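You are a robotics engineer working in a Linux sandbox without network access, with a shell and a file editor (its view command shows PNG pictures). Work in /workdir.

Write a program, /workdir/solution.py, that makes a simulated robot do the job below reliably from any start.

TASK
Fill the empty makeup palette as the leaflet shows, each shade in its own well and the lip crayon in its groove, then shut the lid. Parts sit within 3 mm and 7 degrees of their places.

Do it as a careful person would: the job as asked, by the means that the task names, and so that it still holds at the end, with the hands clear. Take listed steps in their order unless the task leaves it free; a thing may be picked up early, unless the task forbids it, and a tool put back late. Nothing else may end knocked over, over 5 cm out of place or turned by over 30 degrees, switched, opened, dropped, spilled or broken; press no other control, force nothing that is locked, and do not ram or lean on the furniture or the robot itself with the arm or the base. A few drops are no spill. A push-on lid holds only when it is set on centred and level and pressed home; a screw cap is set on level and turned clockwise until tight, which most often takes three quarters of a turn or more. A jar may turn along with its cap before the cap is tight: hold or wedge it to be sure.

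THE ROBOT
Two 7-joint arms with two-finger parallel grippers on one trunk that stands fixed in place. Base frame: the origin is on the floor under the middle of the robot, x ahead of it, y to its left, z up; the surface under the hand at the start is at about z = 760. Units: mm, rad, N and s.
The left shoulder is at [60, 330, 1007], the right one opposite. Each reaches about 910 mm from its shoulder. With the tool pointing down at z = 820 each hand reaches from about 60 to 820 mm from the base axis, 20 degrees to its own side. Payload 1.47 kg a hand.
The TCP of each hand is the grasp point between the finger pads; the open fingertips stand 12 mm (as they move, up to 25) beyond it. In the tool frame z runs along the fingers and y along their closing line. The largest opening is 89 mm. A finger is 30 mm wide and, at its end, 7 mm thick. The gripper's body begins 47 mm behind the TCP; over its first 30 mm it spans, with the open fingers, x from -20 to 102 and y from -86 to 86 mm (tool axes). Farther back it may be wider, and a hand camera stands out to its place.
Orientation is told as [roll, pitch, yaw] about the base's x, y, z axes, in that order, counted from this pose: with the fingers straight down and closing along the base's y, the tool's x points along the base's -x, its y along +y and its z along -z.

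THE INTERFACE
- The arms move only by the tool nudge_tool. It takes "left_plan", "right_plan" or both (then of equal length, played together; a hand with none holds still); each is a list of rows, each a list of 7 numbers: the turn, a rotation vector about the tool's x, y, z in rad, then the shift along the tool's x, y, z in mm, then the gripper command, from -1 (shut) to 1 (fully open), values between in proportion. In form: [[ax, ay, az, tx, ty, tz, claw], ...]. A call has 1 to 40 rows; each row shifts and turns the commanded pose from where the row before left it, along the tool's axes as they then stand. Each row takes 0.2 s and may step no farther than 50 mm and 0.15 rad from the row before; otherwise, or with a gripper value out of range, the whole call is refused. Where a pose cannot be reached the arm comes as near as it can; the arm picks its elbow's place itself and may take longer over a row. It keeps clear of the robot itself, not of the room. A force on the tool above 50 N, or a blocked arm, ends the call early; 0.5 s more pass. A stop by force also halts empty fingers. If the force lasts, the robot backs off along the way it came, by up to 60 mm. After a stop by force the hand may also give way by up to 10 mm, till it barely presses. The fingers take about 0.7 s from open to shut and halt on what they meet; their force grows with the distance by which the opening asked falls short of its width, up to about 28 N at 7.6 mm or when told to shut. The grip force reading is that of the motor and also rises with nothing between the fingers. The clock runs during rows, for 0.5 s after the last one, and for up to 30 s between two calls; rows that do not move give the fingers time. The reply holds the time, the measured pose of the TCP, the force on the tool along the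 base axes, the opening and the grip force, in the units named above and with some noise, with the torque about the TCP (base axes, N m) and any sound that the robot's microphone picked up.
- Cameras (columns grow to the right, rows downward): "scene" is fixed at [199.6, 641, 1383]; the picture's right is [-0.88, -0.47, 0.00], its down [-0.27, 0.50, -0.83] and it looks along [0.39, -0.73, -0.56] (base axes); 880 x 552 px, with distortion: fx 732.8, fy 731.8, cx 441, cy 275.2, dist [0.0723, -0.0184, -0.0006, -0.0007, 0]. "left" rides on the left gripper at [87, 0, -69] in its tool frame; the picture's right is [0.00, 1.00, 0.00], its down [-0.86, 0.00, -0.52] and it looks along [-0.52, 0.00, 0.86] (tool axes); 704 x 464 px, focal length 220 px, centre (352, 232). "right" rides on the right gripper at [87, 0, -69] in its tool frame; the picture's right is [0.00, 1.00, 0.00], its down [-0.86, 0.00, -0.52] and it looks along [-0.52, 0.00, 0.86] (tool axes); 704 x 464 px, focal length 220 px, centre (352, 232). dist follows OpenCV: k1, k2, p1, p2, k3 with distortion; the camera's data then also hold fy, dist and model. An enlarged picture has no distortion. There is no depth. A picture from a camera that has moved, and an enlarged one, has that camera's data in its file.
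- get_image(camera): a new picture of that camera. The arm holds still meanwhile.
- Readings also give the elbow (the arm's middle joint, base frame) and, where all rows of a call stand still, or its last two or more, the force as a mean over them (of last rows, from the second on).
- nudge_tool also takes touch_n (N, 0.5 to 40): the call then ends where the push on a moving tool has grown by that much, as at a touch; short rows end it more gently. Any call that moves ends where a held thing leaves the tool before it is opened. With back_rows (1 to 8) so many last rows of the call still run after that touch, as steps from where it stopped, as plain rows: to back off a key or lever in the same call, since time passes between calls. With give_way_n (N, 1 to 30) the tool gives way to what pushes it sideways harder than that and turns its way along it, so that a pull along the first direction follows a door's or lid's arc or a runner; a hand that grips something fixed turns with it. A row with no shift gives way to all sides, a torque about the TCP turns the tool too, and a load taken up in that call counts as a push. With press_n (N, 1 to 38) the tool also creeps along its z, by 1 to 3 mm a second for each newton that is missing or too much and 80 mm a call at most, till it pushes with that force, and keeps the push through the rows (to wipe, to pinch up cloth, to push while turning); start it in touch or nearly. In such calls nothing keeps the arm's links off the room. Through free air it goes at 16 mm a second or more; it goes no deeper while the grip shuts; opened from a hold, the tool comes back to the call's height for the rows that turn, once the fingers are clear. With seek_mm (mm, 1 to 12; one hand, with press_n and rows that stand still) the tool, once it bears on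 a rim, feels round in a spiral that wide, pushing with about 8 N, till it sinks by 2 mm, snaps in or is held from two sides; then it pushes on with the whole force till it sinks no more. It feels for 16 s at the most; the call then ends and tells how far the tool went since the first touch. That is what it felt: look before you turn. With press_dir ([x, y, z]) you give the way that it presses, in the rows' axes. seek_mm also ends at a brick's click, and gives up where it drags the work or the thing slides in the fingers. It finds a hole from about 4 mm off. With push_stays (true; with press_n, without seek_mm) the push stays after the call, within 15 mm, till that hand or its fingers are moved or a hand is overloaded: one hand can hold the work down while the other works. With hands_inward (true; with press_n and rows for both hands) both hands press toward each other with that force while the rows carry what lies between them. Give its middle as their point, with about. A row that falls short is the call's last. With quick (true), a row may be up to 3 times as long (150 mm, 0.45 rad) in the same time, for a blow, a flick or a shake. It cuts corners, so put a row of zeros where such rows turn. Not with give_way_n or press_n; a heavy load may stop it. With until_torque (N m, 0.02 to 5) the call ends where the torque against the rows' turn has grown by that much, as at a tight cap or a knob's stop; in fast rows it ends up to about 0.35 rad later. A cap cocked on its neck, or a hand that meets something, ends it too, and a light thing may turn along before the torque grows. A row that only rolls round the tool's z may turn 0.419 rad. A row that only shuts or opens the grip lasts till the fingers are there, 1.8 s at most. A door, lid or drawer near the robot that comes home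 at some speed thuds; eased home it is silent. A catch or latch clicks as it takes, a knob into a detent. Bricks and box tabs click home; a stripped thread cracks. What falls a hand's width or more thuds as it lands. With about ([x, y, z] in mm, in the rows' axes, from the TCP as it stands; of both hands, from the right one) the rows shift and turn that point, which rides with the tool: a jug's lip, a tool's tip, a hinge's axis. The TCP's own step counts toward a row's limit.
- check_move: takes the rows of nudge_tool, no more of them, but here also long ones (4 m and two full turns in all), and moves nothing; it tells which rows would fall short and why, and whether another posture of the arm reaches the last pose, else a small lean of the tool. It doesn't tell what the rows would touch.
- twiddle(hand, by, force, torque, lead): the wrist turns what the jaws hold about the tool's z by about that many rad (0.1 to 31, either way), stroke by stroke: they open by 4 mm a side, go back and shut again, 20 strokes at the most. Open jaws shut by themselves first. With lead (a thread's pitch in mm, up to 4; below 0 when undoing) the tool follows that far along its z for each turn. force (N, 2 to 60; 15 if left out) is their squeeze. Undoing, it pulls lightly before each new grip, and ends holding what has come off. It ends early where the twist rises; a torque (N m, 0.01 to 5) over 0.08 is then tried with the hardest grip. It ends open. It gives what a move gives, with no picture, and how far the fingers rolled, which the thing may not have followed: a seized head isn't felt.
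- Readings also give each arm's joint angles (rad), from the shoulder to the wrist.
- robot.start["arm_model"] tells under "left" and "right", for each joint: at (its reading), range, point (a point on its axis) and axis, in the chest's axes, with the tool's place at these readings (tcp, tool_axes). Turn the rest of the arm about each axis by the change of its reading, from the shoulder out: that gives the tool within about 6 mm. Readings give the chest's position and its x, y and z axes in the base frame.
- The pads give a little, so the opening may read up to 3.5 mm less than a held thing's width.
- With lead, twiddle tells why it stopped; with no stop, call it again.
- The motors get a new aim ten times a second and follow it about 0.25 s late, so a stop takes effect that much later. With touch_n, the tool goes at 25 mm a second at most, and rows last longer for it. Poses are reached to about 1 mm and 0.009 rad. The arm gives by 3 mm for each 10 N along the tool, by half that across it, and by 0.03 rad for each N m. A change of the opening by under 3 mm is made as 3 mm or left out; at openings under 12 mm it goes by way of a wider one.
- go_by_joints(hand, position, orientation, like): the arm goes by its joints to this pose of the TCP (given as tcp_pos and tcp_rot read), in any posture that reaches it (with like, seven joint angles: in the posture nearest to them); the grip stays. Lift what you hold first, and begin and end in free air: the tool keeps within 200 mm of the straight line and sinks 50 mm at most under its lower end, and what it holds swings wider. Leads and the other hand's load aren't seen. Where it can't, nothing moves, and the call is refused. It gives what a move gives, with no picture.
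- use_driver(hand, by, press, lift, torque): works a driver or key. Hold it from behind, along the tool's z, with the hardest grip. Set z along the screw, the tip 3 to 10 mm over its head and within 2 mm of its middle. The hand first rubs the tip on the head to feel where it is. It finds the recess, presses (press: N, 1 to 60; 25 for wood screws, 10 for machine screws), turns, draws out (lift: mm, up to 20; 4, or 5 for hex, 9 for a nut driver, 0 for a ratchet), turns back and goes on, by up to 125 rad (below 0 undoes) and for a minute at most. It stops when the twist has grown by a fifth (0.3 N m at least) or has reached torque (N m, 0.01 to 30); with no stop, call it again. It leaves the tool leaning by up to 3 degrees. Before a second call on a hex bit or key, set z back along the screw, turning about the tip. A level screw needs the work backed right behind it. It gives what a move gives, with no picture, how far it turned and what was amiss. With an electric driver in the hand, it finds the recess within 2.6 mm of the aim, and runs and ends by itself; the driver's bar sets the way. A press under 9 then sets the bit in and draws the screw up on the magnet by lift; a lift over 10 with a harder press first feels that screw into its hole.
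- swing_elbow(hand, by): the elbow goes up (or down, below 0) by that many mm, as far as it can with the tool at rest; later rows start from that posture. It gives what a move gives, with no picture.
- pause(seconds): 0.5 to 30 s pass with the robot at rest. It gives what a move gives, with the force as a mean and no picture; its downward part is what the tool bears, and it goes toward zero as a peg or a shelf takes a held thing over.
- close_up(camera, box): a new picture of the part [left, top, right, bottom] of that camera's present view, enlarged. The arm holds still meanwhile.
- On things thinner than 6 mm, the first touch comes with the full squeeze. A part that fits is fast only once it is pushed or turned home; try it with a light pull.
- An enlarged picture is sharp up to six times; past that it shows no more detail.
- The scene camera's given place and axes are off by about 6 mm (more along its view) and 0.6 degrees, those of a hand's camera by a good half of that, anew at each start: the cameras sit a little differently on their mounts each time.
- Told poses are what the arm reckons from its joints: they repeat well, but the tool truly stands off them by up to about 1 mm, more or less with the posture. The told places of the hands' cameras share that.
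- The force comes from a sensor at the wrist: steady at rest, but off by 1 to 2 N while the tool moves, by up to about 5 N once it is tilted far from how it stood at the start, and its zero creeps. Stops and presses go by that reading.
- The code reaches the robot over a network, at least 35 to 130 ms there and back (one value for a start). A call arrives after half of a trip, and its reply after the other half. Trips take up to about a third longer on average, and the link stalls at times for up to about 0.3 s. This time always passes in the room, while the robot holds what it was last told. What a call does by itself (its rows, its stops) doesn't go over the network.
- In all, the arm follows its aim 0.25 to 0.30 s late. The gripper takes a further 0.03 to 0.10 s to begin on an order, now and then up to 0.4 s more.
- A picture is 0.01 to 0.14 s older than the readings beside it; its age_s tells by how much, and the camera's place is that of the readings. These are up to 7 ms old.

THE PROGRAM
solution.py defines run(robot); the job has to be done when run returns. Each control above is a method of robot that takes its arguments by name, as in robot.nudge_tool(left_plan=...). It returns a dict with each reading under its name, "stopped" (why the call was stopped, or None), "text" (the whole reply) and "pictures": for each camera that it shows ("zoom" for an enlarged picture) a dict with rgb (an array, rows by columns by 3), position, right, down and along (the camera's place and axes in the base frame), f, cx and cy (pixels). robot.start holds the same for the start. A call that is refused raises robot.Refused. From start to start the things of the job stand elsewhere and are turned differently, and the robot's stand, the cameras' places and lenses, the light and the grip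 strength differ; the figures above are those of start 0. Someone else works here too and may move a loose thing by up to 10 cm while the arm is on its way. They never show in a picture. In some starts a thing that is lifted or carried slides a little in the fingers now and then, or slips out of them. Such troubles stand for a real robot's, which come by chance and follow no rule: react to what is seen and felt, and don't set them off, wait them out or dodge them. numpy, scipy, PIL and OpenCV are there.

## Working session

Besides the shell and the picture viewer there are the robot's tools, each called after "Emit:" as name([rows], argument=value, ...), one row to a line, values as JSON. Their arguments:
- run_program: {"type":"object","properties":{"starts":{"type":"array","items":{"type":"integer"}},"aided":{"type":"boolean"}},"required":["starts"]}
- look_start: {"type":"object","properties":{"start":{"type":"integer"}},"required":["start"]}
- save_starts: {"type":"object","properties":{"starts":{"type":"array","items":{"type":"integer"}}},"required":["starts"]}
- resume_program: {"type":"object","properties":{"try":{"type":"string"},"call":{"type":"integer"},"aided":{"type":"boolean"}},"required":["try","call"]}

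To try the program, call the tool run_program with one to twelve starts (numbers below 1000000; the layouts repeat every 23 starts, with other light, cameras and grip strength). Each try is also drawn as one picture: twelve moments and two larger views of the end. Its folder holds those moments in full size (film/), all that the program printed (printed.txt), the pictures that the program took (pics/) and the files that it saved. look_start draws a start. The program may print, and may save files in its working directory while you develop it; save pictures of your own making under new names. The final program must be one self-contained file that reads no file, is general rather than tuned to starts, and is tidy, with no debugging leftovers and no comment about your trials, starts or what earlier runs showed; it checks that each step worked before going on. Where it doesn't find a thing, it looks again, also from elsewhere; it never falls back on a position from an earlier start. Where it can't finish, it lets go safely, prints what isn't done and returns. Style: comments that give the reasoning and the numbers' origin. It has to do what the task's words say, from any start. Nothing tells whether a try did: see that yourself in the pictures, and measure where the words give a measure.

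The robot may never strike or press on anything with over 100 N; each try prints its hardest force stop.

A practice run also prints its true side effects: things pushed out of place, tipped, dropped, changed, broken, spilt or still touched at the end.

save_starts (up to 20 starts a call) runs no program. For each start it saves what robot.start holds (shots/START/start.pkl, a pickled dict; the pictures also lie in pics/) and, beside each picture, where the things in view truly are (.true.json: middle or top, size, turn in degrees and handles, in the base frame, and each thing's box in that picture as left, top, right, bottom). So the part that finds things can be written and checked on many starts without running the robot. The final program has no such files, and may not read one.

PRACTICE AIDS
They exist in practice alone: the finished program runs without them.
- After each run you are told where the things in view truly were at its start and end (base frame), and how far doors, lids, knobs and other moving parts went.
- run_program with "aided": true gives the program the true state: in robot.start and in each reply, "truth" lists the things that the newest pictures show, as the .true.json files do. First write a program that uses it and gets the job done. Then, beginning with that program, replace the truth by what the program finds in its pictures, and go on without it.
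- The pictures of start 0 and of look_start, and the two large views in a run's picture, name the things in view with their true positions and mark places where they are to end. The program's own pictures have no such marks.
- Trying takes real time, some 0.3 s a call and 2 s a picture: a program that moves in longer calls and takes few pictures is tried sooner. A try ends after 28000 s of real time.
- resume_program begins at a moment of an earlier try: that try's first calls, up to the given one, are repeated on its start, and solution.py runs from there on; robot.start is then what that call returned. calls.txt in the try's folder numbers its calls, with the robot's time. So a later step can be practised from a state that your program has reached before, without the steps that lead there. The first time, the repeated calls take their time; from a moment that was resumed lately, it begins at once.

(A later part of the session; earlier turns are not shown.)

```bash
cd /workdir && cat src/c_find.py
```

```text
# ---------------------------------------------------------------------------------------------
# Finding the palette
# ---------------------------------------------------------------------------------------------

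LYING = (20, 20, 0.02, 1e-4, 1e-4, 0.3)     # spread of a pose that can only slide and turn on the board


def best_match(image, draw, angles):
    """Correlate an image with draw(angle) = (template, mask). Gives (score, row, column, angle)."""
    best = (-1.0, 0, 0, 0.0)
    for angle in angles:
        template, mask = draw(angle)
        template = (template - template[mask].mean()) * mask
        mask = mask.astype(np.float32)
        total, power, product = (cv2.filter2D(a, -1, b, borderType=cv2.BORDER_CONSTANT)
                                 for a, b in ((image, mask), (image ** 2, mask), (image, template)))
        # The floor under the variance keeps blank places from scoring.
        variance = np.maximum(power - total ** 2 / mask.sum(), 0) + 0.03 ** 2 * mask.sum()
        score = product / np.sqrt(variance * (template ** 2).sum())
        row, column = np.unravel_index(score.argmax(), score.shape)
        best = max(best, (float(score[row, column]), row, column, angle))
    return best


def turned_grid(radius, step, angle):
    """A square grid of places, as x and y in a frame that is turned by this angle."""
    axis = np.arange(-round(radius / step), round(radius / step) + 1) * step
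    x, y = np.meshgrid(axis, axis, indexing="ij")
    return x * np.cos(angle) + y * np.sin(angle), y * np.cos(angle) - x * np.sin(angle)


def inside_well(well, x, y, margin):
    kind, at_x, at_y = WELLS[well]
    if kind == "round":
        return np.hypot(x - at_x, y - at_y) < HALF[kind][0] + margin
    return (np.abs(x - at_x) < HALF[kind][0] + margin) & (np.abs(y - at_y) < HALF[kind][1] + margin)


def search_case(view, filled=(), angles=np.radians(np.arange(0, 360, 4))):
    """The palette's rough pose: the place that best looks like a dark deck with light wells."""
    step = 3.0
    flat, points = view.flattened(frame((620, 0, DECK - 2)), (330, 420), step)
    grey = flat.mean(-1)
    grey = np.where(np.isnan(grey), np.nanmedian(grey), grey)
    grey = np.clip(grey - cv2.GaussianBlur(grey, (0, 0), 25 / step), -0.4, 0.4)

    def draw(angle):
        x, y = turned_grid(140, step, angle)
        mask = (np.abs(x + 4) < CASE_HALF[0] + 4) & (np.abs(y) < CASE_HALF[1] + 8)
        light = (x < -CASE_HALF[0]) | (np.abs(y) > CASE_HALF[1])
        for well in range(len(WELLS)):
            light |= inside_well(well, x, y, 0)
            if well in filled:
                mask &= ~inside_well(well, x, y, 3)
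        return light.astype(np.float32), mask

    _, row, column, angle = best_match(grey, draw, angles)
    return level(*points[row, column, :2], DECK, angle)


def fit_case(view, rough, filled=(), spread=LYING, reaches=(10, 7, 4, 2, 1.2, 0.8), hiding=()):
    """The palette's pose from a rough one, or None where too little of its outline is there."""
    pose, matches = fit(view, case_outline(filled), rough, spread, reaches, hiding=hiding)
    hits = matches.hits(pose)
    lengthwise = np.abs(unit(view.project(apply(pose, matches.points + EX)) - matches.pixels)
                        * matches.normals).sum(1) > 0.7
    enough = min((hits & lengthwise).sum(), (hits & ~lengthwise).sum()) >= 8
    return pose if enough and hits.sum() > 0.45 * matches.in_view.sum() else None


def lid_angle(view, case):
    """The angle at which the open lid's frame best shows as bars that differ from both their sides, or None."""
    front, side = RAIL - LID_LENGTH, CASE_HALF[1] - RAIL
    rails = [(np.linspace((front, 25 * s, 0), (front, 110 * s, 0), 16), -EX) for s in (-1, 1)]
    rails += [(np.linspace((-120, side * s, 0), (-60, side * s, 0), 10), s * EY) for s in (-1, 1)]
    sections = np.vstack([line[:, None] + [w * RAIL * out + h * LID_THICKNESS * EZ for w in (0, 1) for h in (0, 1)]
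                          for line, out in rails])
    along = np.vstack([np.tile(np.cross(EZ, out), (len(line), 1)) for line, out in rails])

    def score(angle):
        lid = lid_pose(case, angle)
        corners = view.project(apply(lid, sections))
        middle = corners.mean(1)
        normal = unit(view.project(apply(lid, sections.mean(1) + along)) - middle)[:, ::-1] * (1, -1)
        half = np.abs(((corners - middle[:, None]) * normal[:, None]).sum(-1)).max(1, keepdims=True)
        offsets = np.hstack([-half - 2, -np.maximum(half - 1.5, 0), np.maximum(half - 1.5, 0), half + 2])
        colours = sample(view.log, middle[:, None] + offsets[..., None] * normal[:, None])
        steps = np.linalg.norm(colours[:, (0, 3)] - colours[:, (1, 2)], axis=-1).min(1)
        copper = (colours[:, 1:3, 0] - colours[:, 1:3, 1]).mean(1) > 0.1
        return (np.minimum(np.nan_to_num(steps) / 0.3, 1) * (0.5 + 0.5 * copper)).mean()

    best, angle = max((score(angle), angle) for angle in np.radians(np.arange(55, 124, 0.25)))  # lower down it falls
    say("  lid seen", np.degrees(angle), best)
    return min(angle, LID_OPEN) if best > 0.55 else None


def calibrate(sightings, case):
    """The palette's pose and each camera's mount, from pictures with the hands placed and turned differently.

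    `sightings` maps each hand to its pairs of (told camera pose, palette's pose in that camera's frame).
    The deck is known to be level and at DECK.
    """
    hands = list(sightings)
    corners = np.array([(x, y, 0) for x in (-45, 45) for y in (-90, 90)])
    spread = np.tile([2.5] * 3 + [0.004] * 3, len(hands))   # the mounts' stated scatter, for each axis

    def unpack(numbers):
        mounts = {hand: moved(np.eye(4), numbers[3 + 6 * i:9 + 6 * i]) for i, hand in enumerate(hands)}
        return case @ level(numbers[0], numbers[1], 0, numbers[2]), mounts

    def errors(numbers):    # in mm, which is about how truly the arm knows its pose
        pose, mounts = unpack(numbers)
        return np.concatenate([(apply(told @ mounts[hand] @ seen, corners) - apply(pose, corners)).ravel()
                               for hand in hands for told, seen in sightings[hand]] + [numbers[3:] / spread])

    best = least_squares(errors, np.zeros(3 + 6 * len(hands)), loss="soft_l1", x_scale="jac")
    return unpack(best.x)


# ---------------------------------------------------------------------------------------------
# Finding the parts
# ---------------------------------------------------------------------------------------------

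class Part:
    """A pan or the crayon where it was last seen. `quality` is 3 where all of its outline showed."""

    def __init__(self, kind, pose, colour, quality):
        self.kind, self.pose, self.quality, self.colours = kind, pose, quality, [colour]

    def absorb(self, seen):
        """Take in a new sighting of the same part."""
        self.pose = seen.pose
        self.colours += seen.colours

    @property
    def burnt(self):
        """Whether it was seen only where sunlight burns its colour out."""
        return np.max(self.colours, axis=1).min() > 245

    @property
    def shade(self):
        return np.median([shade(colour) for colour in self.colours if self.burnt or max(colour) <= 245], axis=0)

    def may_be(self, other):
        return self.burnt or other.burnt or np.linalg.norm(self.shade - other.shade) < 0.5


ANYHOW = (20, 20, 8, 0.3, 0.3, 2.0)     # spread of a loose part's pose: it may lean on the board's edge
WELL_SEEN = 2.3     # wrong fits reach a quality of about 2


def trace_line(view, top):
    """Pixels of the first thin line met on rays from the middle of `top`, with their angles and radii."""
    angles = np.arange(72) * np.pi / 36
    radii = np.arange(3.0, 26.0, 0.2)
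    out = np.c_[np.cos(angles), np.sin(angles), np.zeros(len(angles))]
    rays, beside = out[:, None] * radii[:, None], np.cross(EZ, out)[:, None]
    pixels = view.project(apply(top, rays))
    colours = np.mean([sample(view.log, view.project(apply(top, rays + t * beside))) for t in (-0.5, 0, 0.5)], axis=0)
    span = int(np.ceil(max(1.0, 2.2 / view.scale(top[:3, 3])) / 0.2))
    response = np.nan_to_num(strength(THIN_LINE, colours[:, :-2 * span], colours[:, span:-span], colours[:, 2 * span:]))
    response = cv2.GaussianBlur(response, (5, 1), 0)
    grain = np.percentile(response[:, :15], 95)     # the rays' first 3 mm are plain
    floor = np.maximum(max(FAINTEST[THIN_LINE], 1.7 * grain), 0.25 * response.max(1, keepdims=True))
    peak = (response > floor) & (response >= cv2.dilate(response, np.ones((1, 7), np.uint8)))
    met = np.flatnonzero(peak.any(1))
    first = peak.argmax(1)[met] + span
    return pixels[met, first], angles[met], radii[first]


def fit_pan(view, kind, start, prior, spread, reaches, hiding):
    """The pan whose outline lies within reach of that of `start`, as a Part, or None."""
    pose, matches = fit(view, OUTLINES[kind], start, spread, reaches, prior, hiding)
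    line, edge = matches.share(pose, THIN_LINE), matches.share(pose, STEP)
    if line < 0.6 or edge < 0.3:
        return None
    patch = np.stack(np.meshgrid(*[np.linspace(-9, 9, 10)] * 2, [LINE_Z]), -1)[:, :, 0]
    colour = np.nanmedian(sample(view.rgb, view.project(apply(pose, patch))), axis=(0, 1))
    return Part(kind, pose, colour, 2 * line + edge)


def traced_pans(view, rough, kinds=("square", "round"), spread=ANYHOW, hiding=()):
    """The fits of each kind to a pan whose top covers the middle of the top of `rough`."""
    to_top = frame(LINE_Z * EZ)
    pixels, _, _ = trace_line(view, rough @ to_top)
    if len(pixels) < 30:
        return
    # Tracing again from the line's own middle spreads the points evenly round it.
    middle = np.percentile(view.on_plane(pixels, rough @ to_top), (12, 88), axis=0).mean(0)
    centred = rough @ frame((*middle, 0))
    pixels, angles, radii = trace_line(view, centred @ to_top)
    if len(pixels) < 30:
        return
    bulge = np.clip(radii - np.median(radii), -3, 3) @ np.exp(4j * angles)
    for kind in kinds:
        def errors(pose):
            at = view.on_plane(pixels, pose @ to_top)
            return (np.abs(at).max(1) if kind == "square" else np.linalg.norm(at, axis=1)) - LINE[kind]

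        # A square's corners are where the traced line bulges.
        yaw = wrap(np.angle(bulge) / 4 + np.pi / 4, np.pi / 2) if kind == "square" and spread[5] > 0.5 else 0
        prior, pose = rough @ level(0, 0, 0, yaw), centred @ level(0, 0, 0, yaw)
        free = (*spread[:5], spread[5] if kind == "square" else 1e-3)
        for noise in (1.5, 0.5):
            pose = solve(errors, pose, prior, free, noise)
        if (np.abs(errors(pose)) < 0.7).sum() >= 30:
            yield fit_pan(view, kind, pose, prior, free, (1.2, 0.8, 0.6), hiding)


def best_seen(fits):
    """The best of some fits, or None. A later one has to be clearly better than an earlier one."""
    best = None
    for seen in filter(None, fits):
        if seen.quality > (best.quality + 0.1 if best else WELL_SEEN):
            best = seen
    return best


def search_pans(view, middle, half):
    """All pans whose middles lie in a rectangle of the table."""
    step = 0.5
    flat, points = view.flattened(frame((*middle, BOARD + 13)), np.add(half, 24), step)
    outside = np.isnan(flat).any(-1)
    smooth = cv2.GaussianBlur(np.nan_to_num(flat), (0, 0), 1.0)
    slope = np.sqrt(sum((cv2.Sobel(smooth, -1, *order) ** 2).sum(-1) for order in ((1, 0), (0, 1))))
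    edges = (slope > 4 * np.median(slope[~outside])) if not outside.all() else outside
    count, labels, stats, _ = cv2.connectedComponentsWithStats(edges.astype(np.uint8))
    edges = (stats[:, cv2.CC_STAT_AREA] > 25)[labels] & edges | outside
    # A pan's top is a plain patch with room for a circle of 8 to 19 mm radius.
    room = cv2.distanceTransform((~edges).astype(np.uint8), cv2.DIST_L2, 5) * step
    peaks = (room >= cv2.dilate(room, np.ones((25, 25), np.uint8))) & (room > 7) & (room < 19)
    pans, tried = [], []
    for place in points[peaks][np.argsort(-room[peaks])]:
        if (np.abs(place[:2] - middle) > half).any() or any(np.linalg.norm(place - p) < 8 for p in tried):
            continue
        tried.append(place)
        pan = best_seen(traced_pans(view, frame(place - HALF["square"][2] * EZ)))
        if pan and pan.quality > 2.5 and all(gap(pan.pose, other.pose) > 15 for other in pans):
            pans.append(pan)
    return pans


def fit_crayon(view, rough, spread=(10, 20, 4, 0.1, 1e-3, 0.3), hiding=()):
    """The crayon as a Part, or None."""
    # Its tilt is weakly seen, so that is set free only once the rest fits.
    pose, _ = fit(view, crayon_outline, rough, (*spread[:3], 0.01, *spread[4:]), (7, 5, 3), hiding=hiding)
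    pose, matches = fit(view, crayon_outline, pose, spread, (3, 2, 1.2, 0.8, 0.6), rough, hiding)
    hits = matches.hits(pose)
    along = np.abs(matches.points[:, 1])
    band, end = np.isclose(along, BAND), along > HALF["crayon"][1] - 2
    # A highlight may run along the crayon, so the reddest of several lines counts.
    body = np.stack(np.meshgrid(np.linspace(-40, 40, 17), (-4, 0, 4), 0), -1)[:, :, 0, (1, 0, 2)]
    red = np.nan_to_num(redness(sample(view.log, view.project(apply(pose, body))))).max(0) > 0.35
    if min(hits[~band & ~end].mean(), hits[band].mean(), red.mean()) < 0.55 or hits[end].sum() < 6:
        return None
    return Part("crayon", pose, (1, 1, 1), 3 * hits.mean())     # there is only one, so its shade doesn't matter


def rough_crayon(view, middle, half):
    """The pose of a red bar with no red round it near a rectangle of the table, or None."""
    step = 1.5
    flat, points = view.flattened(frame((*middle, BOARD + 7)), np.add(half, 60), step)
    red = np.clip(np.nan_to_num(redness(flat)) - 0.25, 0, 0.4).astype(np.float32)
    radius, half_length, _ = HALF["crayon"]

    def draw(angle):
        x, y = turned_grid(60, step, angle)
        bar = (np.abs(x) < radius) & (np.abs(y) < half_length)
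        return bar.astype(np.float32), (np.abs(x) < radius + 9) & (np.abs(y) < half_length + 9)

    score, row, column, angle = best_match(red, draw, np.radians(np.arange(0, 180, 3)))
    return level(*points[row, column], angle) if score > 0.65 else None


def fit_part(view, kind, rough, spread=ANYHOW, hiding=()):
    """The part of this kind near a rough pose, or None. It is first looked for just there, and at that tilt."""
    free = np.array(spread, float)
    free[{"crayon": 4, "round": 5, "square": []}[kind]] = 1e-3      # a turn about its own axis can't be seen
    firm = np.minimum(free, (20, 20, 1.0, 0.01, 0.01, 0.1))
    if kind == "crayon":
        return best_seen(fit_crayon(view, rough, loose, hiding) for loose in (firm, np.minimum(free, 6 * firm)))
    start, _ = fit(view, OUTLINES[kind], rough, firm, (3, 2), hiding=hiding)
    return best_seen([fit_pan(view, kind, start, rough, free, (1.2, 0.8, 0.6), hiding),
                      fit_pan(view, kind, rough, rough, free, (5, 4, 3, 2, 1.2, 0.8, 0.6), hiding),
                      *traced_pans(view, rough, (kind,), spread, hiding)])


def bare_board(view, case):
    """Places round the palette, and how far each is from anything but plain board."""
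    step = 2.0
    flat, points = view.flattened(frame((case[0, 3] - 80, case[1, 3], BOARD)), (150, 290), step)
    # Shadows change the brightness but hardly the tint; pegs, parts and the board's rim make sharp steps.
    tint = np.exp(flat) - 24
    tint /= tint.mean(-1, keepdims=True)
    from_case = Solid(case, (-64, -116, -14), (64, 116, 0)).distances(points.reshape(-1, 3)).reshape(points.shape[:2])
    board = np.nanmedian(tint[(from_case > 15) & (from_case < 40)], axis=0)
    sharp = np.linalg.norm(flat - cv2.GaussianBlur(flat, (0, 0), 2.0), axis=-1)
    plain = (np.linalg.norm(tint - board, axis=-1) < 0.22) & (sharp < 0.1) & (from_case > 0)
    plain[[0, -1]] = plain[:, [0, -1]] = False
    return points, cv2.distanceTransform(plain.astype(np.uint8), cv2.DIST_L2, 5) * step
```

```bash
cd /workdir && cat src/e_plan.py src/f_arm.py
```

```text
# ---------------------------------------------------------------------------------------------
# What the arms can reach, and what the hands would touch
# ---------------------------------------------------------------------------------------------

SIDE = {"left": 1, "right": -1}
SHOULDER = {hand: np.array([60.0, 330.0 * side, 1007.0]) for hand, side in SIDE.items()}
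DOWN = np.diag([-1.0, 1.0, -1.0])   # the tool's axes at roll = pitch = yaw = 0
WIDEST = 89.0
# From the arm's model: the wrist lies 247 mm up the tool's axis and 76 mm off it, and at most 649 mm
# from the shoulder. The last joint's stops leave out 5 degrees of yaw on each side of the arm's bearing.
WRIST_UP, WRIST_OFF = 247.0, 76.0
STRETCH = (230.0, 640.0)
YAW_GAP = 0.17


def poses_of(stances):
    """Tool poses from stances. A stance is x, y, z, yaw, and the lean as a level rotation vector."""
    stances = np.atleast_2d(stances)
    leans = Rotation.from_rotvec(np.c_[stances[:, 4:], np.zeros(len(stances))])
    poses = np.tile(np.eye(4), (len(stances), 1, 1))
    poses[:, :3, :3] = (leans * Rotation.from_rotvec(np.outer(stances[:, 3], EZ))).as_matrix() @ DOWN
    poses[:, :3, 3] = stances[:, :3]
    return poses


def middle_yaw(hand, places):
    """The yaw that puts the last joint in the middle of its range."""
    out = places[..., :2] - SHOULDER[hand][:2]
    return np.arctan2(out[..., 1], out[..., 0]) + SIDE[hand] * np.pi


def stance_of(hand, pose, last_joint=0.0):
    """The stance of a pose, with the yaw counted so that the last joint is nearest to that angle."""
    up = -pose[:3, 2]
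    lean = unit(np.cross(EZ, up)) * np.arccos(np.clip(up[2], -1, 1))
    yaw = yaw_of(turn(-lean) @ pose[:3, :3] @ DOWN)
    middle = middle_yaw(hand, pose[:3, 3]) + SIDE[hand] * last_joint
    return np.r_[pose[:3, 3], middle + wrap(yaw - middle), lean[:2]]


def between(a, b, step, angle):
    """Evenly spaced stances from a to b, no more than `step` mm and `angle` rad apart."""
    count = max(np.linalg.norm((b - a)[:3]) / step, np.linalg.norm((b - a)[3:]) / angle)
    return np.linspace(a, b, max(int(np.ceil(count)), 1) + 1)


def strain(hand, stances):
    """For each stance: 0 where the arm is at ease, up to about 4 near its limits, infinite beyond them."""
    stances = np.atleast_2d(stances)
    axes = poses_of(stances)[:, :3, 2]
    out = stances[:, :3] - WRIST_UP * axes - SHOULDER[hand]
    along = (out * axes).sum(1)
    stretch = np.hypot(along, np.linalg.norm(out - along[:, None] * axes, axis=1) - WRIST_OFF)
    yaw_left = np.pi - YAW_GAP - np.abs(stances[:, 3] - middle_yaw(hand, stances))
    cost = np.maximum(stretch - STRETCH[1] + 25, 0) / 12 + np.maximum(0.15 - yaw_left, 0) * 10
    return np.where((stretch > STRETCH[0]) & (stretch < STRETCH[1]) & (yaw_left > 0), cost, np.inf)


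def fingertip(width):
    """How far the fingertips stand beyond the TCP. They swing on 55 mm links: 12 mm open, 25 mm near shut."""
    return np.sqrt(55 ** 2 - (width / 2 - 9.0) ** 2) - 30.0


def box_points(low, high, spacing):
    """Points all over the surface of a box."""
    axes = [np.linspace(a, b, int(np.ceil((b - a) / spacing)) + 1) for a, b in zip(low, high)]
    points = np.stack(np.meshgrid(*axes), -1).reshape(-1, 3)
    return points[(np.isclose(points, low) | np.isclose(points, high)).any(1)]


@functools.lru_cache(None)
def hand_points(width):
    """The hand's surface in the tool frame, from the task's figures and from pictures of the other hand."""
    inner, tip = width / 2, fingertip(width)
    links = np.linspace((0, inner + 18, -15), (0, 56 + width / 3, -45), 5)
    links = np.vstack([links, np.linspace(links[-1], (0, 53, -85), 4)])
    finger = np.vstack([box_points((-15.5, inner, tip - 10), (15.5, inner + 7, tip), 5.5),
                        box_points((-16, inner, -25), (16, inner + 13, tip - 10), 11),
                        links + 10 * EX, links - 10 * EX])
    return np.vstack([finger, finger * (1, -1, 1),
                      box_points((-28, -53, -85), (28, 53, -47), 19),       # body
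                      box_points((-38, -53, -200), (38, 53, -85), 20),
                      box_points((74, -15, -100), (111, 15, -66), 19),      # camera and its strut
                      box_points((38, -8, -125), (74, 8, -85), 20),
                      box_points((-57, -25, -120), (-33, 25, -82), 19)])    # the housing opposite


def part_points(kind):
    points = box_points(np.negative(HALF[kind]), HALF[kind], 7)
    if kind == "round":
        points[:, :2] *= np.minimum(1, HALF[kind][0] / np.maximum(np.hypot(*points.T[:2]), 1))[:, None]
    return points


class Solid:
    """A box or an upright cylinder, grown by a margin."""

    def __init__(self, pose, low, high, margin=0.0, cylinder=False):
        self.pose = pose @ frame(np.add(low, high) / 2)
        self.half, self.margin, self.cylinder = np.subtract(high, low) / 2, margin, cylinder

    @classmethod
    def of_part(cls, kind, pose, margin):
        return cls(pose, np.negative(HALF[kind]), HALF[kind], margin, kind == "round")

    def distances(self, points):
        local = np.abs((points - self.pose[:3, 3]) @ self.pose[:3, :3])
        if self.cylinder:
            local[:, 0], local[:, 1] = np.hypot(local[:, 0], local[:, 1]), 0
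        out = local - self.half
        return np.linalg.norm(np.maximum(out, 0), axis=1) + np.minimum(out.max(1), 0) - self.margin


def in_sight(points, eye, solids):
    """Which points no solid hides. Only the first 90 mm toward the eye are looked at."""
    rays = points[:, None] + unit(eye - points)[:, None] * np.arange(2, 90, 3.0)[:, None]
    seen = np.ones(len(points), bool)
    for solid in solids:
        seen &= solid.distances(rays.reshape(-1, 3)).reshape(rays.shape[:2]).min(1) > 0
    return seen


AMPLE = 8.0     # room beyond this isn't measured


def room_round(stances, points, solids):
    """For each stance, the least distance between any solid and points that ride with the tool."""
    poses = poses_of(stances)
    cloud = (points @ poses[:, :3, :3].transpose(0, 2, 1) + poses[:, None, :3, 3]).reshape(-1, 3)
    least = np.full(len(cloud), AMPLE)
    for solid in solids:
        extent = np.abs(solid.pose[:3, :3]) @ solid.half + solid.margin + AMPLE
        near = np.flatnonzero(cloud[:, 2] < solid.pose[2, 3] + extent[2])
        near = near[(np.abs(cloud[near] - solid.pose[:3, 3]) < extent).all(1)]
        least[near] = np.minimum(least[near], solid.distances(cloud[near]))
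    return least.reshape(len(poses), -1).min(1)


def find_route(hand, start, goal, points, solids):
    """The stances to pass through on a clear way to the goal, or None.

    Places over and round both ends are joined into a graph, and only the legs of its shortest way are
    checked. Low ways are preferred, so that a part that slips doesn't fall far.
    """
    # Either end may lie within the solids' margins. Near that end the way may do so too, but no deeper.
    leeway = np.minimum(room_round([start, goal], points, solids), 0) - 0.1

    def clear(a, b):
        stances = between(a, b, 6, 0.05)
        near = np.linalg.norm(stances[:, None, :3] - [start[:3], goal[:3]], axis=-1) < 40
        in_reach = np.isfinite(strain(hand, stances[len(stances) // 2:] if a is start else stances)).all()
        return in_reach and (room_round(stances, points, solids) >= (near * leeway).min(1)).all()

    if clear(start, goal):
        return [goal]
    vias = [end + np.r_[-back * poses_of(end)[0, :3, 2], 0, 0, 0] for end in (start, goal) for back in (40, 90, 150)]
    for share, z in itertools.product((0, 0.5, 1), (0, 880, 965)):
        base = start + share * (goal - start)
        base[2] = max(base[2], z)
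        for x, y in ((0, 0), (-60, 0), (-130, 0), (60, 0), (0, -90), (0, 90), (-70, -90), (-70, 90)):
            vias += [np.r_[base[:3] + (x, y, 0), start[3:] + turned * (goal - start)[3:]] for turned in (0, 1)]
    vias = np.unique(np.array(vias), axis=0)
    vias = vias[np.isfinite(strain(hand, vias)) & (room_round(vias, points, solids) > 3)]
    nodes = [start, goal, *vias]
    table = np.array(nodes)
    lengths = np.linalg.norm((table[:, None] - table) * (1, 1, 3, 40, 40, 40), axis=-1) + 40
    checked = set()
    for _ in range(600):
        _, before = dijkstra(lengths, indices=0, return_predecessors=True)
        if before[1] < 0:
            break
        way = [1]
        while way[0] != 0:
            way.insert(0, before[way[0]])
        for i, j in zip(way, way[1:]):
            if (i, j) not in checked and not clear(nodes[i], nodes[j]):
                lengths[i, j] = lengths[j, i] = np.inf
                break
            checked.add((i, j))
        else:
            return [nodes[i] for i in way[1:]]
    return None


# ---------------------------------------------------------------------------------------------
# Ways to take and to set down a part
# ---------------------------------------------------------------------------------------------

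# How far the fingertips reach below a part's top. A seated part stands 8 mm above the deck; the crayon
# has to be held past its middle, so it is let go a little above its seat.
BITE = {"square": 6.5, "round": 6.5, "crayon": 9.5}
SPARE_OPENINGS = (12.0, 6.0)    # on the way down to a part: where there is room, and in a tight place
RELEASE_OPENING = 5.0   # on letting go: pans in the palette stand only 12 mm apart
TAKE_HOVER = 34.0       # these two carry a part's underside 8 mm or more over the others
SET_HOVER = 22.0


def breadth(kind):
    return 2 * HALF[kind][0]


def twins(kind, pose):
    """The poses in which a part looks and fits the same."""
    if kind == "crayon":
        across = unit(np.cross(pose[:3, 1], EZ))
        pose = frame(pose[:3, 3], np.column_stack([across, pose[:3, 1], np.cross(across, pose[:3, 1])]))
        return [pose @ level(0, 0, 0, yaw) @ frame(axes=turn(roll * EY))
                for yaw in (0, np.pi) for roll in (0, -0.08, 0.08, -0.16, 0.16, -0.35, 0.35)]
    count = 4 if kind == "square" else 24
    return [pose @ level(0, 0, 0, 2 * np.pi * i / count) for i in range(count)]


def grip_on(kind, lean):
    """The tool's pose in a part's frame, closing along the part's x and leaning about it.

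    Leaning outward lengthens the reach. It dips one corner of the fingertips, which then sets the
    depth and is brought toward the part's middle.
    """
    axes = turn(lean * EX) @ turn(np.pi / 2 * EZ) @ DOWN
    tips = np.array([0, np.clip(35 * lean, -9, 9), HALF[kind][2] - BITE[kind] + 15.5 * abs(np.sin(lean))])
    return frame(tips - fingertip(breadth(kind)) * axes[:, 2], axes)


def above_take(tool):
    return shifted(tool, TAKE_HOVER * tool[:3, 2] / tool[2, 2])


def above_set(tool):
    return shifted(tool, SET_HOVER * EZ)


def approach_cost(hand, tool, hover, width, solids):
    """How awkward it is to come down from `hover` to `tool`; infinite where it can't be done."""
    low, high = stance_of(hand, tool), stance_of(hand, hover)
    cost = strain(hand, [low, high]).max()
    if np.isinf(cost) or abs(low[3] - high[3]) > 1:
        return np.inf
    room = room_round(np.linspace(low, high, 4), hand_points(width), solids).min()
    return cost + np.square(low[4:] / 0.25).sum() + max(4 - room, 0) / 2 if room > 0 else np.inf


def lifted_clear(tool, kind, surface):
    """The tool's pose, raised as far as it takes to keep the fingertips off a level surface."""
    lowest = apply(tool, hand_points(breadth(kind)))[:, 2].min()
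    return shifted(tool, max(surface + 0.6 - lowest, 0) * EZ)


def ways_to_take(hand, kind, pose, grip, opening, solids):
    """(cost, the tool's yaw, twin) of each way to take a part at `pose` with this grip."""
    ways = []
    for twin in twins(kind, pose):
        tool = twin @ grip
        cost = approach_cost(hand, tool, above_take(tool), opening, solids)
        ways.append((cost, stance_of(hand, tool)[3], twin))
    return [way for way in ways if np.isfinite(way[0])]


def ways_to_set(hand, kind, pose, grip, solids):
    """The same for setting a part down, on the board or in a well."""
    surface = DECK if pose[2, 3] > DECK else BOARD
    ways = []
    for twin in twins(kind, pose):
        tool = lifted_clear(twin @ grip, kind, surface)
        drop = tool[2, 3] - (twin @ grip)[2, 3]
        if drop < WELL_DEPTH - 1.5:
            cost = approach_cost(hand, tool, above_set(tool), breadth(kind) + RELEASE_OPENING, solids)
            ways.append((cost + drop / 2, stance_of(hand, tool)[3], twin))
    return [way for way in ways if np.isfinite(way[0])]


Move = collections.namedtuple("Move", "cost hand grip opening source target")
NO_MOVE = Move(np.inf, None, None, None, None, None)
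LEANS = (0, -0.12, 0.12, -0.24, 0.24, -0.36, 0.36, -0.5, 0.5)


def best_move(kind, source, target, solids):
    """The easiest way for one hand to bring a part from one pose to another."""
    best = NO_MOVE
    for opening, extra in zip(np.add(SPARE_OPENINGS, breadth(kind)), (0, 4)):
        for lean, hand in itertools.product(LEANS, SIDE):
            if extra + (lean / 0.25) ** 2 > best.cost:
                break
            grip = grip_on(kind, lean)
            sets = ways_to_set(hand, kind, target, grip, solids)
            takes = ways_to_take(hand, kind, source, grip, opening, solids) if sets else ()
            for take, put in itertools.product(takes, sets):
                cost = extra + take[0] + put[0] + 0.25 * abs(take[1] - put[1])
                if cost < best.cost:
                    best = Move(cost, hand, grip, opening, take[2], put[2])
    return best


def can_take(kind, pose, solids):
    return any(ways_to_take(hand, kind, pose, grip_on(kind, lean), breadth(kind) + SPARE_OPENINGS[-1], solids)
               for lean, hand in itertools.product(LEANS, SIDE))


# ---------------------------------------------------------------------------------------------
# Ways to move the lid
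# ---------------------------------------------------------------------------------------------

def on_lid(lid, axes, closing):
    """The tool's pose in which the shut fingers just bear on the lid, reaching 7 mm down its front edge."""
    points = hand_points(0) @ axes.T @ lid[:3, :3]
    tips = points[hand_points(0)[:, 2] > fingertip(0) - 0.1]
    leading = tips[tips[:, 2].argmin() if closing else tips[:, 2].argmax()]
    x = 7 - LID_LENGTH - leading[0]
    beside = points[points[:, 0] + x > -(LID_LENGTH + TAB_LENGTH * closing), 2]     # the tab is flush with the glass
    return frame(apply(lid, (x, 0, LID_THICKNESS - beside.min() if closing else -beside.max())), axes)


def easiest_path(path_for, solids):
    """The hand and stances of the easiest path of shut fingers, which path_for(tool axes) gives as poses."""
    best = (np.inf, None, None)
    for lean, hand, yaw in itertools.product((0, 0.12, 0.24, 0.36, 0.44, 0.52, 0.6), SIDE, np.arange(8) * np.pi / 4):
        place = path_for(DOWN)[0][:3, 3]
        sideways = np.cross(unit((place - SHOULDER[hand]) * (1, 1, 0)), EZ)
        stances = np.array([stance_of(hand, pose) for pose in path_for(turn(lean * sideways) @ turn(yaw * EZ) @ DOWN)])
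        cost = strain(hand, stances).max() + (lean / 0.25) ** 2 + abs(np.sin(2 * yaw)) + abs(stances[0, 3]) / 4
        if cost < best[0] and np.ptp(stances[:, 3]) < 1 and room_round(stances, hand_points(0), solids).min() > 0:
            best = (cost, hand, stances)
    return best[1:]


# ---------------------------------------------------------------------------------------------
# An arm
# ---------------------------------------------------------------------------------------------

class Trouble(Exception):
    """A step didn't work out. The job looks again and tries anew."""


class Missing(Trouble):
    """A part wasn't found in a search of the whole table, so trying again at once is of no use."""


class Arm:
    def __init__(self, robot, hand):
        self.robot, self.hand, self.reply = robot, hand, robot.start
        self.aim = self.stance      # the commanded pose, from which a call's rows go on
        self.lag = np.zeros(6)      # how far it lately stayed behind its aim, on average
        self.opening = WIDEST       # as asked
        self.clicked = False
        self.part = None            # what it holds,
        self.held = None            # that part's pose in the tool's frame,
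        self.taken_at = None        # and the tool's pose as it gripped
        self.mount = np.eye(4)
        self.first_view = View(robot.start["pictures"][hand], self.mount)
        self.camera = inverse(self.pose) @ self.first_view.told

    def reading(self, name):
        return self.reply[f"{self.hand}_{name}"]

    @property
    def pose(self):
        return frame(self.reading("tcp_pos"), Rotation.from_euler("xyz", self.reading("tcp_rot")).as_matrix() @ DOWN)

    @property
    def stance(self):
        return stance_of(self.hand, self.pose, self.reading("joint angles")[6])

    @property
    def width(self):
        return self.reading("gripper_width")

    @property
    def splay(self):
        """How far the elbow is swung aside: the third joint reads 0 with the elbow on top."""
        return abs(self.reading("joint angles")[2])

    def play(self, stances, **options):
        """Go through these stances, one a row. Gives why the robot stopped early, or None."""
        for first in range(0, len(stances), 40):
            poses = poses_of([self.aim, *stances[first:first + 40]])
            steps = [inverse(a) @ b for a, b in zip(poses, poses[1:])]
            claw = 2 * self.opening / WIDEST - 1
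            rows = [np.r_[turn_vector(step[:3, :3]), step[:3, 3], claw].tolist() for step in steps]
            self.reply = self.robot.nudge_tool(**{self.hand + "_plan": rows}, **options)
            self.clicked |= any("heard" in line and "click" in line for line in self.reply["text"].splitlines())
            self.aim = np.array(stances[first:first + 40][-1])
            if self.reply["stopped"] and "touch_n" not in options:
                say("    stop:", self.reply["stopped"][:110])
            if "heard" in self.reply["text"]:
                say("   ", [line for line in self.reply["text"].splitlines() if "heard" in line], self.reply["time"])
            if self.reply["stopped"] or "press_n" in options:
                self.aim, self.lag = self.stance, np.zeros(6)
                return self.reply["stopped"]
            self.lag = (self.lag + np.clip(self.aim - self.stance, -1.5, 1.5)) / 2
        return None

    def move(self, goal, step, rest=0, **options):
        """Go straight to a stance in rows of at most `step` mm, and stay there for `rest` rows."""
        stances = between(self.aim, goal, step, np.clip(0.004 * step, 0.02, 0.135))
        return self.play([*stances[1:], *[goal] * rest], **options)

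    def creep(self, pose, step, **options):
        """A short move that allows for the half millimetre by which the arm stays behind its aim."""
        return self.move(stance_of(self.hand, pose, self.reading("joint angles")[6]) + self.lag, step, **options)

    def press(self, force, **options):
        """Push straight down."""
        return self.play([self.aim] * 3, press_n=force, press_dir=(-self.pose[2, :3]).tolist(), **options)

    def travel(self, route, step):
        """Follow a route, halting at each corner so that it isn't cut."""
        for goal in route:
            # An arm that sets out with its elbow aside winds its shoulder up against a stop.
            if self.splay > 0.45:
                self.reply = self.robot.swing_elbow(hand=self.hand, by=150)
            stopped = self.move(goal, step, rest=2)
            for _ in range(2):      # after a long move the elbow may still be settling
                if not stopped and np.linalg.norm((self.stance - goal)[:3]) > 2:
                    stopped = self.play([goal] * 3)
            if stopped:
                raise Trouble(f"the {self.hand} arm was {stopped}")
            off = self.stance - goal
            if np.linalg.norm(off[:3]) > 6 or np.linalg.norm(off[3:]) > 0.05:
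                say("short", goal, off, self.reading("joint angles"))
                self.aim = self.stance
                raise Trouble(f"the {self.hand} arm fell short")

    def open_to(self, opening):
        if opening != self.opening:
            self.opening = opening
            self.play([self.aim] * 2)

    def grips(self, kind):
        """Whether the shut fingers stand at this part's breadth. The pads give by up to 3.5 mm."""
        return self.opening == 0 and abs(self.width - breadth(kind) + 1) < 3

    def look(self, point, zoom):
        """An enlarged picture round a point."""
        size = np.array(self.first_view.rgb.shape[1::-1])
        local = apply(inverse(self.pose @ self.camera @ self.mount), point)
        middle = local[:2] / max(local[2], 1) * self.first_view.f + self.first_view.centre
        half = size / zoom / 2
        middle = np.clip(middle, half, size - half)
        box = np.r_[middle - half, middle + half].round().astype(int).tolist()
        return View(self.robot.close_up(camera=self.hand, box=box)["pictures"]["zoom"], self.mount)

    def fingers(self):
        """The fingers as solids, for what they hide."""
        inner, tip = self.width / 2, fingertip(self.width)
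        return [Solid(self.pose, (-16, low, -45), (16, low + 14, tip), 1.5) for low in (inner, -inner - 14)]
```

```bash
cd /workdir && cat src/g_scene.py src/z_dev.py
```

```text
# ---------------------------------------------------------------------------------------------
# What is known of the table, and getting to know it
# ---------------------------------------------------------------------------------------------

HIGH = 965.0            # from here the fingertips pass 20 mm over the upright lid's tab
SAME_SHADE = 0.4        # a pan and its drawing differ by less
NEAR_ITS_PLACE = (8, 8, 0.7, 0.004, 0.004, 0.05)    # the palette slides easily, but stays level


class Scene:
    def __init__(self, robot):
        self.robot = robot
        self.arms = {hand: Arm(robot, hand) for hand in SIDE}
        self.case = self.leaflet = None
        self.lid = LID_OPEN
        self.shades = None      # the shade that belongs in each well
        self.loose = []         # the parts that lie about or are held
        self.seated = {}        # the part in each filled well

    def deck(self, margin=0.0):
        return Solid(self.case, (-CASE_HALF[0], -CASE_HALF[1], BOARD - DECK), (*CASE_HALF, 0), margin)

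    def on_deck(self, part):
        return self.deck().distances(part.pose[None, :3, 3] - 7 * EZ)[0] < 16 and part.pose[2, 3] > DECK - 3

    def lid_solids(self, angle):
        pose = lid_pose(self.case, angle)
        return [Solid(pose, (-LID_LENGTH, -CASE_HALF[1], 0), (0, CASE_HALF[1], LID_THICKNESS), 4),
                Solid(pose, (-LID_LENGTH - TAB_LENGTH, -TAB_HALF, 0), (-LID_LENGTH, TAB_HALF, LID_THICKNESS), 4)]

    def solids(self, without=(), margin=1.0, lid=None):
        """All that is in the way. The margins cover what isn't known of each thing and of the hand."""
        solids = [Solid(np.eye(4), (0, -900, TABLE - 50), (1200, 900, TABLE))]
        if self.case is not None:
            solids.append(self.deck(margin - 1))
            if "lid" not in without:
                solids += self.lid_solids(self.lid if lid is None else lid)
        if self.leaflet is not None:
            solids.append(Solid(self.leaflet, *LEAFLET_BOX, 8))
        solids += [Solid.of_part(WELLS[well][0], seat_of(self.case, well), margin) for well in self.seated]
        return solids + [Solid.of_part(part.kind, part.pose, margin) for part in self.loose if part not in without]

    def follow(self, arm, goal):
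        """Go to a stance by a clear way."""
        points = hand_points(arm.opening)
        if arm.part is not None:
            points = np.vstack([hand_points(breadth(arm.part.kind)), apply(arm.held, part_points(arm.part.kind))])
        route = find_route(arm.hand, arm.aim, goal, points, self.solids(without=[arm.part], margin=4))
        if route is None:
            raise Trouble(f"there is no clear way for the {arm.hand} hand")
        arm.travel(route, 45 if arm.part is None else 30)

    def park(self, arm):
        """Put a hand high and out at its own side."""
        place = np.array([400, 440 * SIDE[arm.hand], 1020.0])
        if np.linalg.norm(arm.aim[:3] - place) > 10:
            middle = middle_yaw(arm.hand, place)
            self.follow(arm, np.r_[place, middle + np.clip(arm.aim[3] - middle, -2.6, 2.6), 0, 0])

    def go(self, arm, pose):
        """Go to a pose by a clear way, with the other hand out of it."""
        for other in self.arms.values():
            # Only near its shoulder can an arm bring a wound-up elbow back on top.
            if other is not arm or (arm.splay > 1.3 and arm.part is None):
                self.park(other)
        self.follow(arm, stance_of(arm.hand, pose))

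    def overlook(self, point, zoom, offset=(20, 0), z=HIGH, yaw=0.0, pitch=0.0, hands=tuple(SIDE)):
        """A picture of a point from about `offset` beside it. The camera rides 87 mm behind the tool."""
        options = []
        for hand, back, turned, lean in itertools.product(hands, (-50, 0, 50, 100), (0, 0.3, 0.6, 0.9), (0, 0.2, 0.4)):
            place = np.array([point[0] + offset[0] - back, point[1] + offset[1], z])
            sideways = np.cross(unit((place - SHOULDER[hand]) * (1, 1, 0)), EZ)
            axes = turn(lean * sideways) @ turn((yaw + turned) * SIDE[hand] * EZ) @ turn(pitch * EY) @ DOWN
            stance = stance_of(hand, frame(place, axes))
            # The hand stays with its camera toward the robot, so that it needn't spin between pictures.
            spin = abs(stance[3] - (yaw + turned) * SIDE[hand]) > 1
            far = max(-place[1] * SIDE[hand], 0) / 100
            cost = strain(hand, stance)[0] + abs(back) / 40 + turned + 4 * lean + far + 10 * spin
            options.append((cost, hand, stance))
        for cost, hand, stance in sorted(options, key=lambda option: option[0]):
            arm = self.arms[hand]
            if np.isfinite(cost) and room_round(stance, hand_points(arm.opening), self.solids())[0] >= AMPLE:
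                self.go(arm, poses_of(stance)[0])
                return arm.look(point, zoom)
        raise Trouble("there is no place to look from")

    def find_case(self):
        """Find the palette anywhere on the table."""
        def views():
            if self.case is None:
                yield from (arm.first_view for arm in self.arms.values())
            else:
                yield self.overlook(self.case[:3, 3], 1.5, offset=(-20, 0), z=1000)
            for x, y in ((620, 0), (680, -120), (680, 120), (520, -120), (520, 120)):
                yield self.overlook((x, y, DECK), 1.3, offset=(-60, 0), z=1000)

        # A palette that is nearly full looks much the same from both sides, but it won't have turned far.
        angles = np.radians(np.arange(0, 360, 4))
        if self.seated:
            angles = yaw_of(self.case) + np.radians(np.arange(-60, 61, 4))
        for view in views():
            rough = search_case(view, self.seated, angles)
            pose = fit_case(view, rough, self.seated, (20, 20, 5, 0.01, 0.01, 0.3))
            if pose is not None:
                self.case = level(*pose[:2, 3], DECK, yaw_of(pose))
                return
        raise Trouble("the palette isn't in sight")

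    def track_case(self, view, hiding, filled):
        """The palette's pose as this close picture shows it."""
        hiding = hiding + [Solid.of_part(WELLS[w][0], seat_of(self.case, w), 1.5) for w in filled]
        pose = fit_case(view, self.case, filled, NEAR_ITS_PLACE, (8, 4, 2, 1.2, 0.8, 0.6), hiding)
        if pose is None:
            raise Trouble("the palette isn't where it was")
        e = inverse(self.case) @ pose
        say("   case", e[:3, 3], np.degrees(turn_vector(e[:3, :3])))
        self.case = level(*pose[:2, 3], DECK, yaw_of(pose))
        return level(*pose[:3, 3], yaw_of(pose))

    def find_lid(self):
        """Measure how far the lid stands open. From a little to one side its frame isn't seen edge-on."""
        for offset in ((-20, -90), (-20, 90), (-90, -30), (50, 30)):
            angle = lid_angle(self.overlook(apply(self.case, (80, 0, 70)), 1.5, offset, z=1030), self.case)
            if angle is not None:
                self.lid = angle
                return
        raise Trouble("the lid isn't seen to stand open")

    def calibrate_cameras(self):
        """Look at the palette from three places with each hand, one of them with the hand turned."""
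        sightings = {hand: [] for hand in SIDE}
        for hand, side in SIDE.items():
            for offset, z, yaw in (((-20, 130), 1000, 0), ((-20, -30), 1000, 0), ((0, 10), HIGH, 1.5),
                                   ((-40, 60), HIGH, 0.8), ((20, 60), HIGH, 1.2)):
                if len(sightings[hand]) < 3:
                    view = self.overlook(self.case[:3, 3], 2.0, (offset[0], offset[1] * side), z, yaw, hands=[hand])
                    pose = fit_case(view, self.case, (), (20, 20, 10, 0.03, 0.03, 0.1))
                    if pose is not None:
                        sightings[hand].append((view.told, inverse(view.pose) @ pose))
            if len(sightings[hand]) < 3:
                raise Trouble("the palette isn't where it was")
        self.case, mounts = calibrate(sightings, self.case)
        for hand, mount in mounts.items():
            self.arms[hand].mount = mount

    def read_leaflet(self):
        """Read the leaflet behind the palette. From high up the lid's glass doesn't mirror the table."""
        behind = self.case[:3, 3] + (170, 0, 70)
        for hand, offset, z in (("right", (-190, -20), 1040), ("right", (-150, -70), 1060), ("left", (-190, 10), 1040),
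                                ("right", (-230, -120), 1000), ("left", (-150, 90), 1080)):
            view = self.overlook(behind, 1.8, offset, z, pitch=-0.35, hands=[hand])
            rough = search_drawing(view, self.case)
            reading = read_drawing(self.arms[hand].look(rough[:3, 3], 5), rough)
            if reading is not None:
                self.leaflet = reading[0]
                self.shades = [shade(colour) for colour in reading[1]] + [np.zeros(2)]
                return
        raise Trouble("the leaflet can't be read")

    def match(self, parts, wells):
        """Share parts out among wells, all at once. Gives {well: (part, how far off its shade is)}."""
        costs = np.array([[np.square(part.shade - self.shades[well]).sum() * (0.25 if part.burnt else 1)
                           + 100 * (part.kind != WELLS[well][0]) for well in wells] for part in parts])
        pairs = zip(*linear_sum_assignment(costs.reshape(len(parts), len(wells))))
        return {wells[j]: (parts[i], np.sqrt(costs[i, j])) for i, j in pairs if costs[i, j] < 100}

    def empty_wells(self):
        return [well for well in range(len(WELLS)) if well not in self.seated]

    def allotted(self):
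        """The loose part that belongs in each empty well."""
        return {well: part for well, (part, _) in self.match(self.loose, self.empty_wells()).items()}

    def all_found(self):
        wells = self.empty_wells()
        return sum(off < SAME_SHADE for _, off in self.match(self.loose, wells).values()) == len(wells)

    def note(self, found):
        """Add a sighting to what is known."""
        if any(np.linalg.norm(found.pose[:3, 3] - seat_of(self.case, well)[:3, 3]) < 8 for well in self.seated):
            return
        if not TABLE + 2 < found.pose[2, 3] < DECK + 30 or tilt_of(found.pose) > 0.8:
            return
        for part in self.loose:
            if part.kind == found.kind and (gap(part.pose, found.pose) < 14 or part.kind == "crayon"):
                return part.absorb(found)
        self.loose.append(found)

    def look_at(self, part):
        """Look at a part from above. Gives whether it still lies about there."""
        for offset in ((20, 0), (-30, 40), (70, -40)):
            view = self.overlook(part.pose[:3, 3], 3.3, offset)
            seen = fit_part(view, part.kind, part.pose, hiding=[self.deck()])
            if seen is not None and seen.may_be(part):
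                part.absorb(seen)
                return True
        return False

    def scan(self, near=None):
        """Look for loose parts patch by patch; with `near`, nearest first and no longer than needed.

        A pan's silver line shows from about 3 pixels a mm on, which makes a patch 110 by 170 mm.
        Each round covers more ground, from other places.
        """
        rounds = (((-168, -56, 56), (-252, -84, 84, 252), (20, 0)),
                  ((-220, -110, 0, 110), (-336, -168, 0, 168, 336), (-30, 40)),
                  ((-168, -56, 56, 168), (-420, -252, -84, 84, 252, 420), (70, -40)))
        for xs, ys, offset in rounds:
            patches = [self.case[:2, 3] + (x, y) for i, y in enumerate(ys) for x in xs[::(-1) ** i]]
            if near is not None:
                patches.sort(key=lambda patch: np.linalg.norm((patch - near[:2]) / (110, 170)))
            for patch in patches:
                view = self.overlook((*patch, BOARD + 10), 3.3, offset)
                found = search_pans(view, patch, (66, 95))
                if all(part.kind != "crayon" for part in (*self.loose, *self.seated.values())):
                    rough = rough_crayon(view, patch, (66, 95))
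                    if rough is not None:
                        found.append(fit_crayon(self.overlook(rough[:3, 3], 3.3, offset), rough))
                for part in filter(None, found):
                    self.note(part)
                if near is not None and self.all_found():
                    return
            say("  round done", {w: round(float(o), 2) for w, (_, o) in sorted(self.match(self.loose, self.empty_wells()).items())}, len(self.loose))
            if self.all_found():
                return
            near = self.case[:3, 3] if near is None else near


# ---- development only ----
LOG = []
_look, _fit_part, _fit_case, _search_pans, _run, _lid_angle = Arm.look, fit_part, fit_case, search_pans, run, lid_angle
_count = [0]


def say(*items):
    print(*(np.round(item, 2) if isinstance(item, (float, np.ndarray, np.floating)) else item for item in items))


def _dev_look(self, point, zoom):
    close_up, got = self.robot.close_up, {}

    class Spy:
        def close_up(_, **k):
            got.update(close_up(**k))
            return got
    robot, self.robot = self.robot, Spy()
    try:
        view = _look(self, point, zoom)
    finally:
        self.robot = robot
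    view.info = dict(index=_count[0], hand=self.hand, mount=self.mount, tcp=self.pose, width=self.width, truth=got.get("truth"), time=self.reply["time"])
    _count[0] += 1
    return view


def _plain(solids):
    return [(s.pose, s.half, s.margin, s.cylinder) for s in solids]


def _caller():
    import sys
    return sys._getframe(2).f_code.co_name + "/" + sys._getframe(3).f_code.co_name


def fit_part(view, kind, rough, spread=ANYHOW, hiding=()):
    r = _fit_part(view, kind, rough, spread, hiding)
    LOG.append(dict(what="part", by=_caller(), view=getattr(view, "info", None), kind=kind, rough=rough, spread=spread, hiding=_plain(hiding),
                    result=r and (r.pose, r.quality, r.colours[0])))
    return r


def fit_case(view, rough, filled=(), spread=LYING, reaches=(10, 7, 4, 2, 1.2, 0.8), hiding=()):
    r = _fit_case(view, rough, filled, spread, reaches, hiding)
    LOG.append(dict(what="case", by=_caller(), view=getattr(view, "info", None), rough=rough, filled=list(filled), spread=spread, reaches=reaches,
                    hiding=_plain(hiding), result=r))
    return r


def search_pans(view, middle, half):
    r = _search_pans(view, middle, half)
    LOG.append(dict(what="search", by=_caller(), view=view.info, middle=middle, half=half, result=[(p.kind, p.pose, p.quality, p.colours[0]) for p in r]))
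    return r


def lid_angle(view, case):
    r = _lid_angle(view, case)
    LOG.append(dict(what="lid", by=_caller(), view=view.info, case=case, result=r))
    return r


def run(robot):
    import pickle
    np.set_printoptions(suppress=True, precision=2, linewidth=200)
    Arm.look = _dev_look
    try:
        _run(robot)
    finally:
        pickle.dump(LOG, open("dump.pkl", "wb"))
        print("\n".join(["."] * 3))
```

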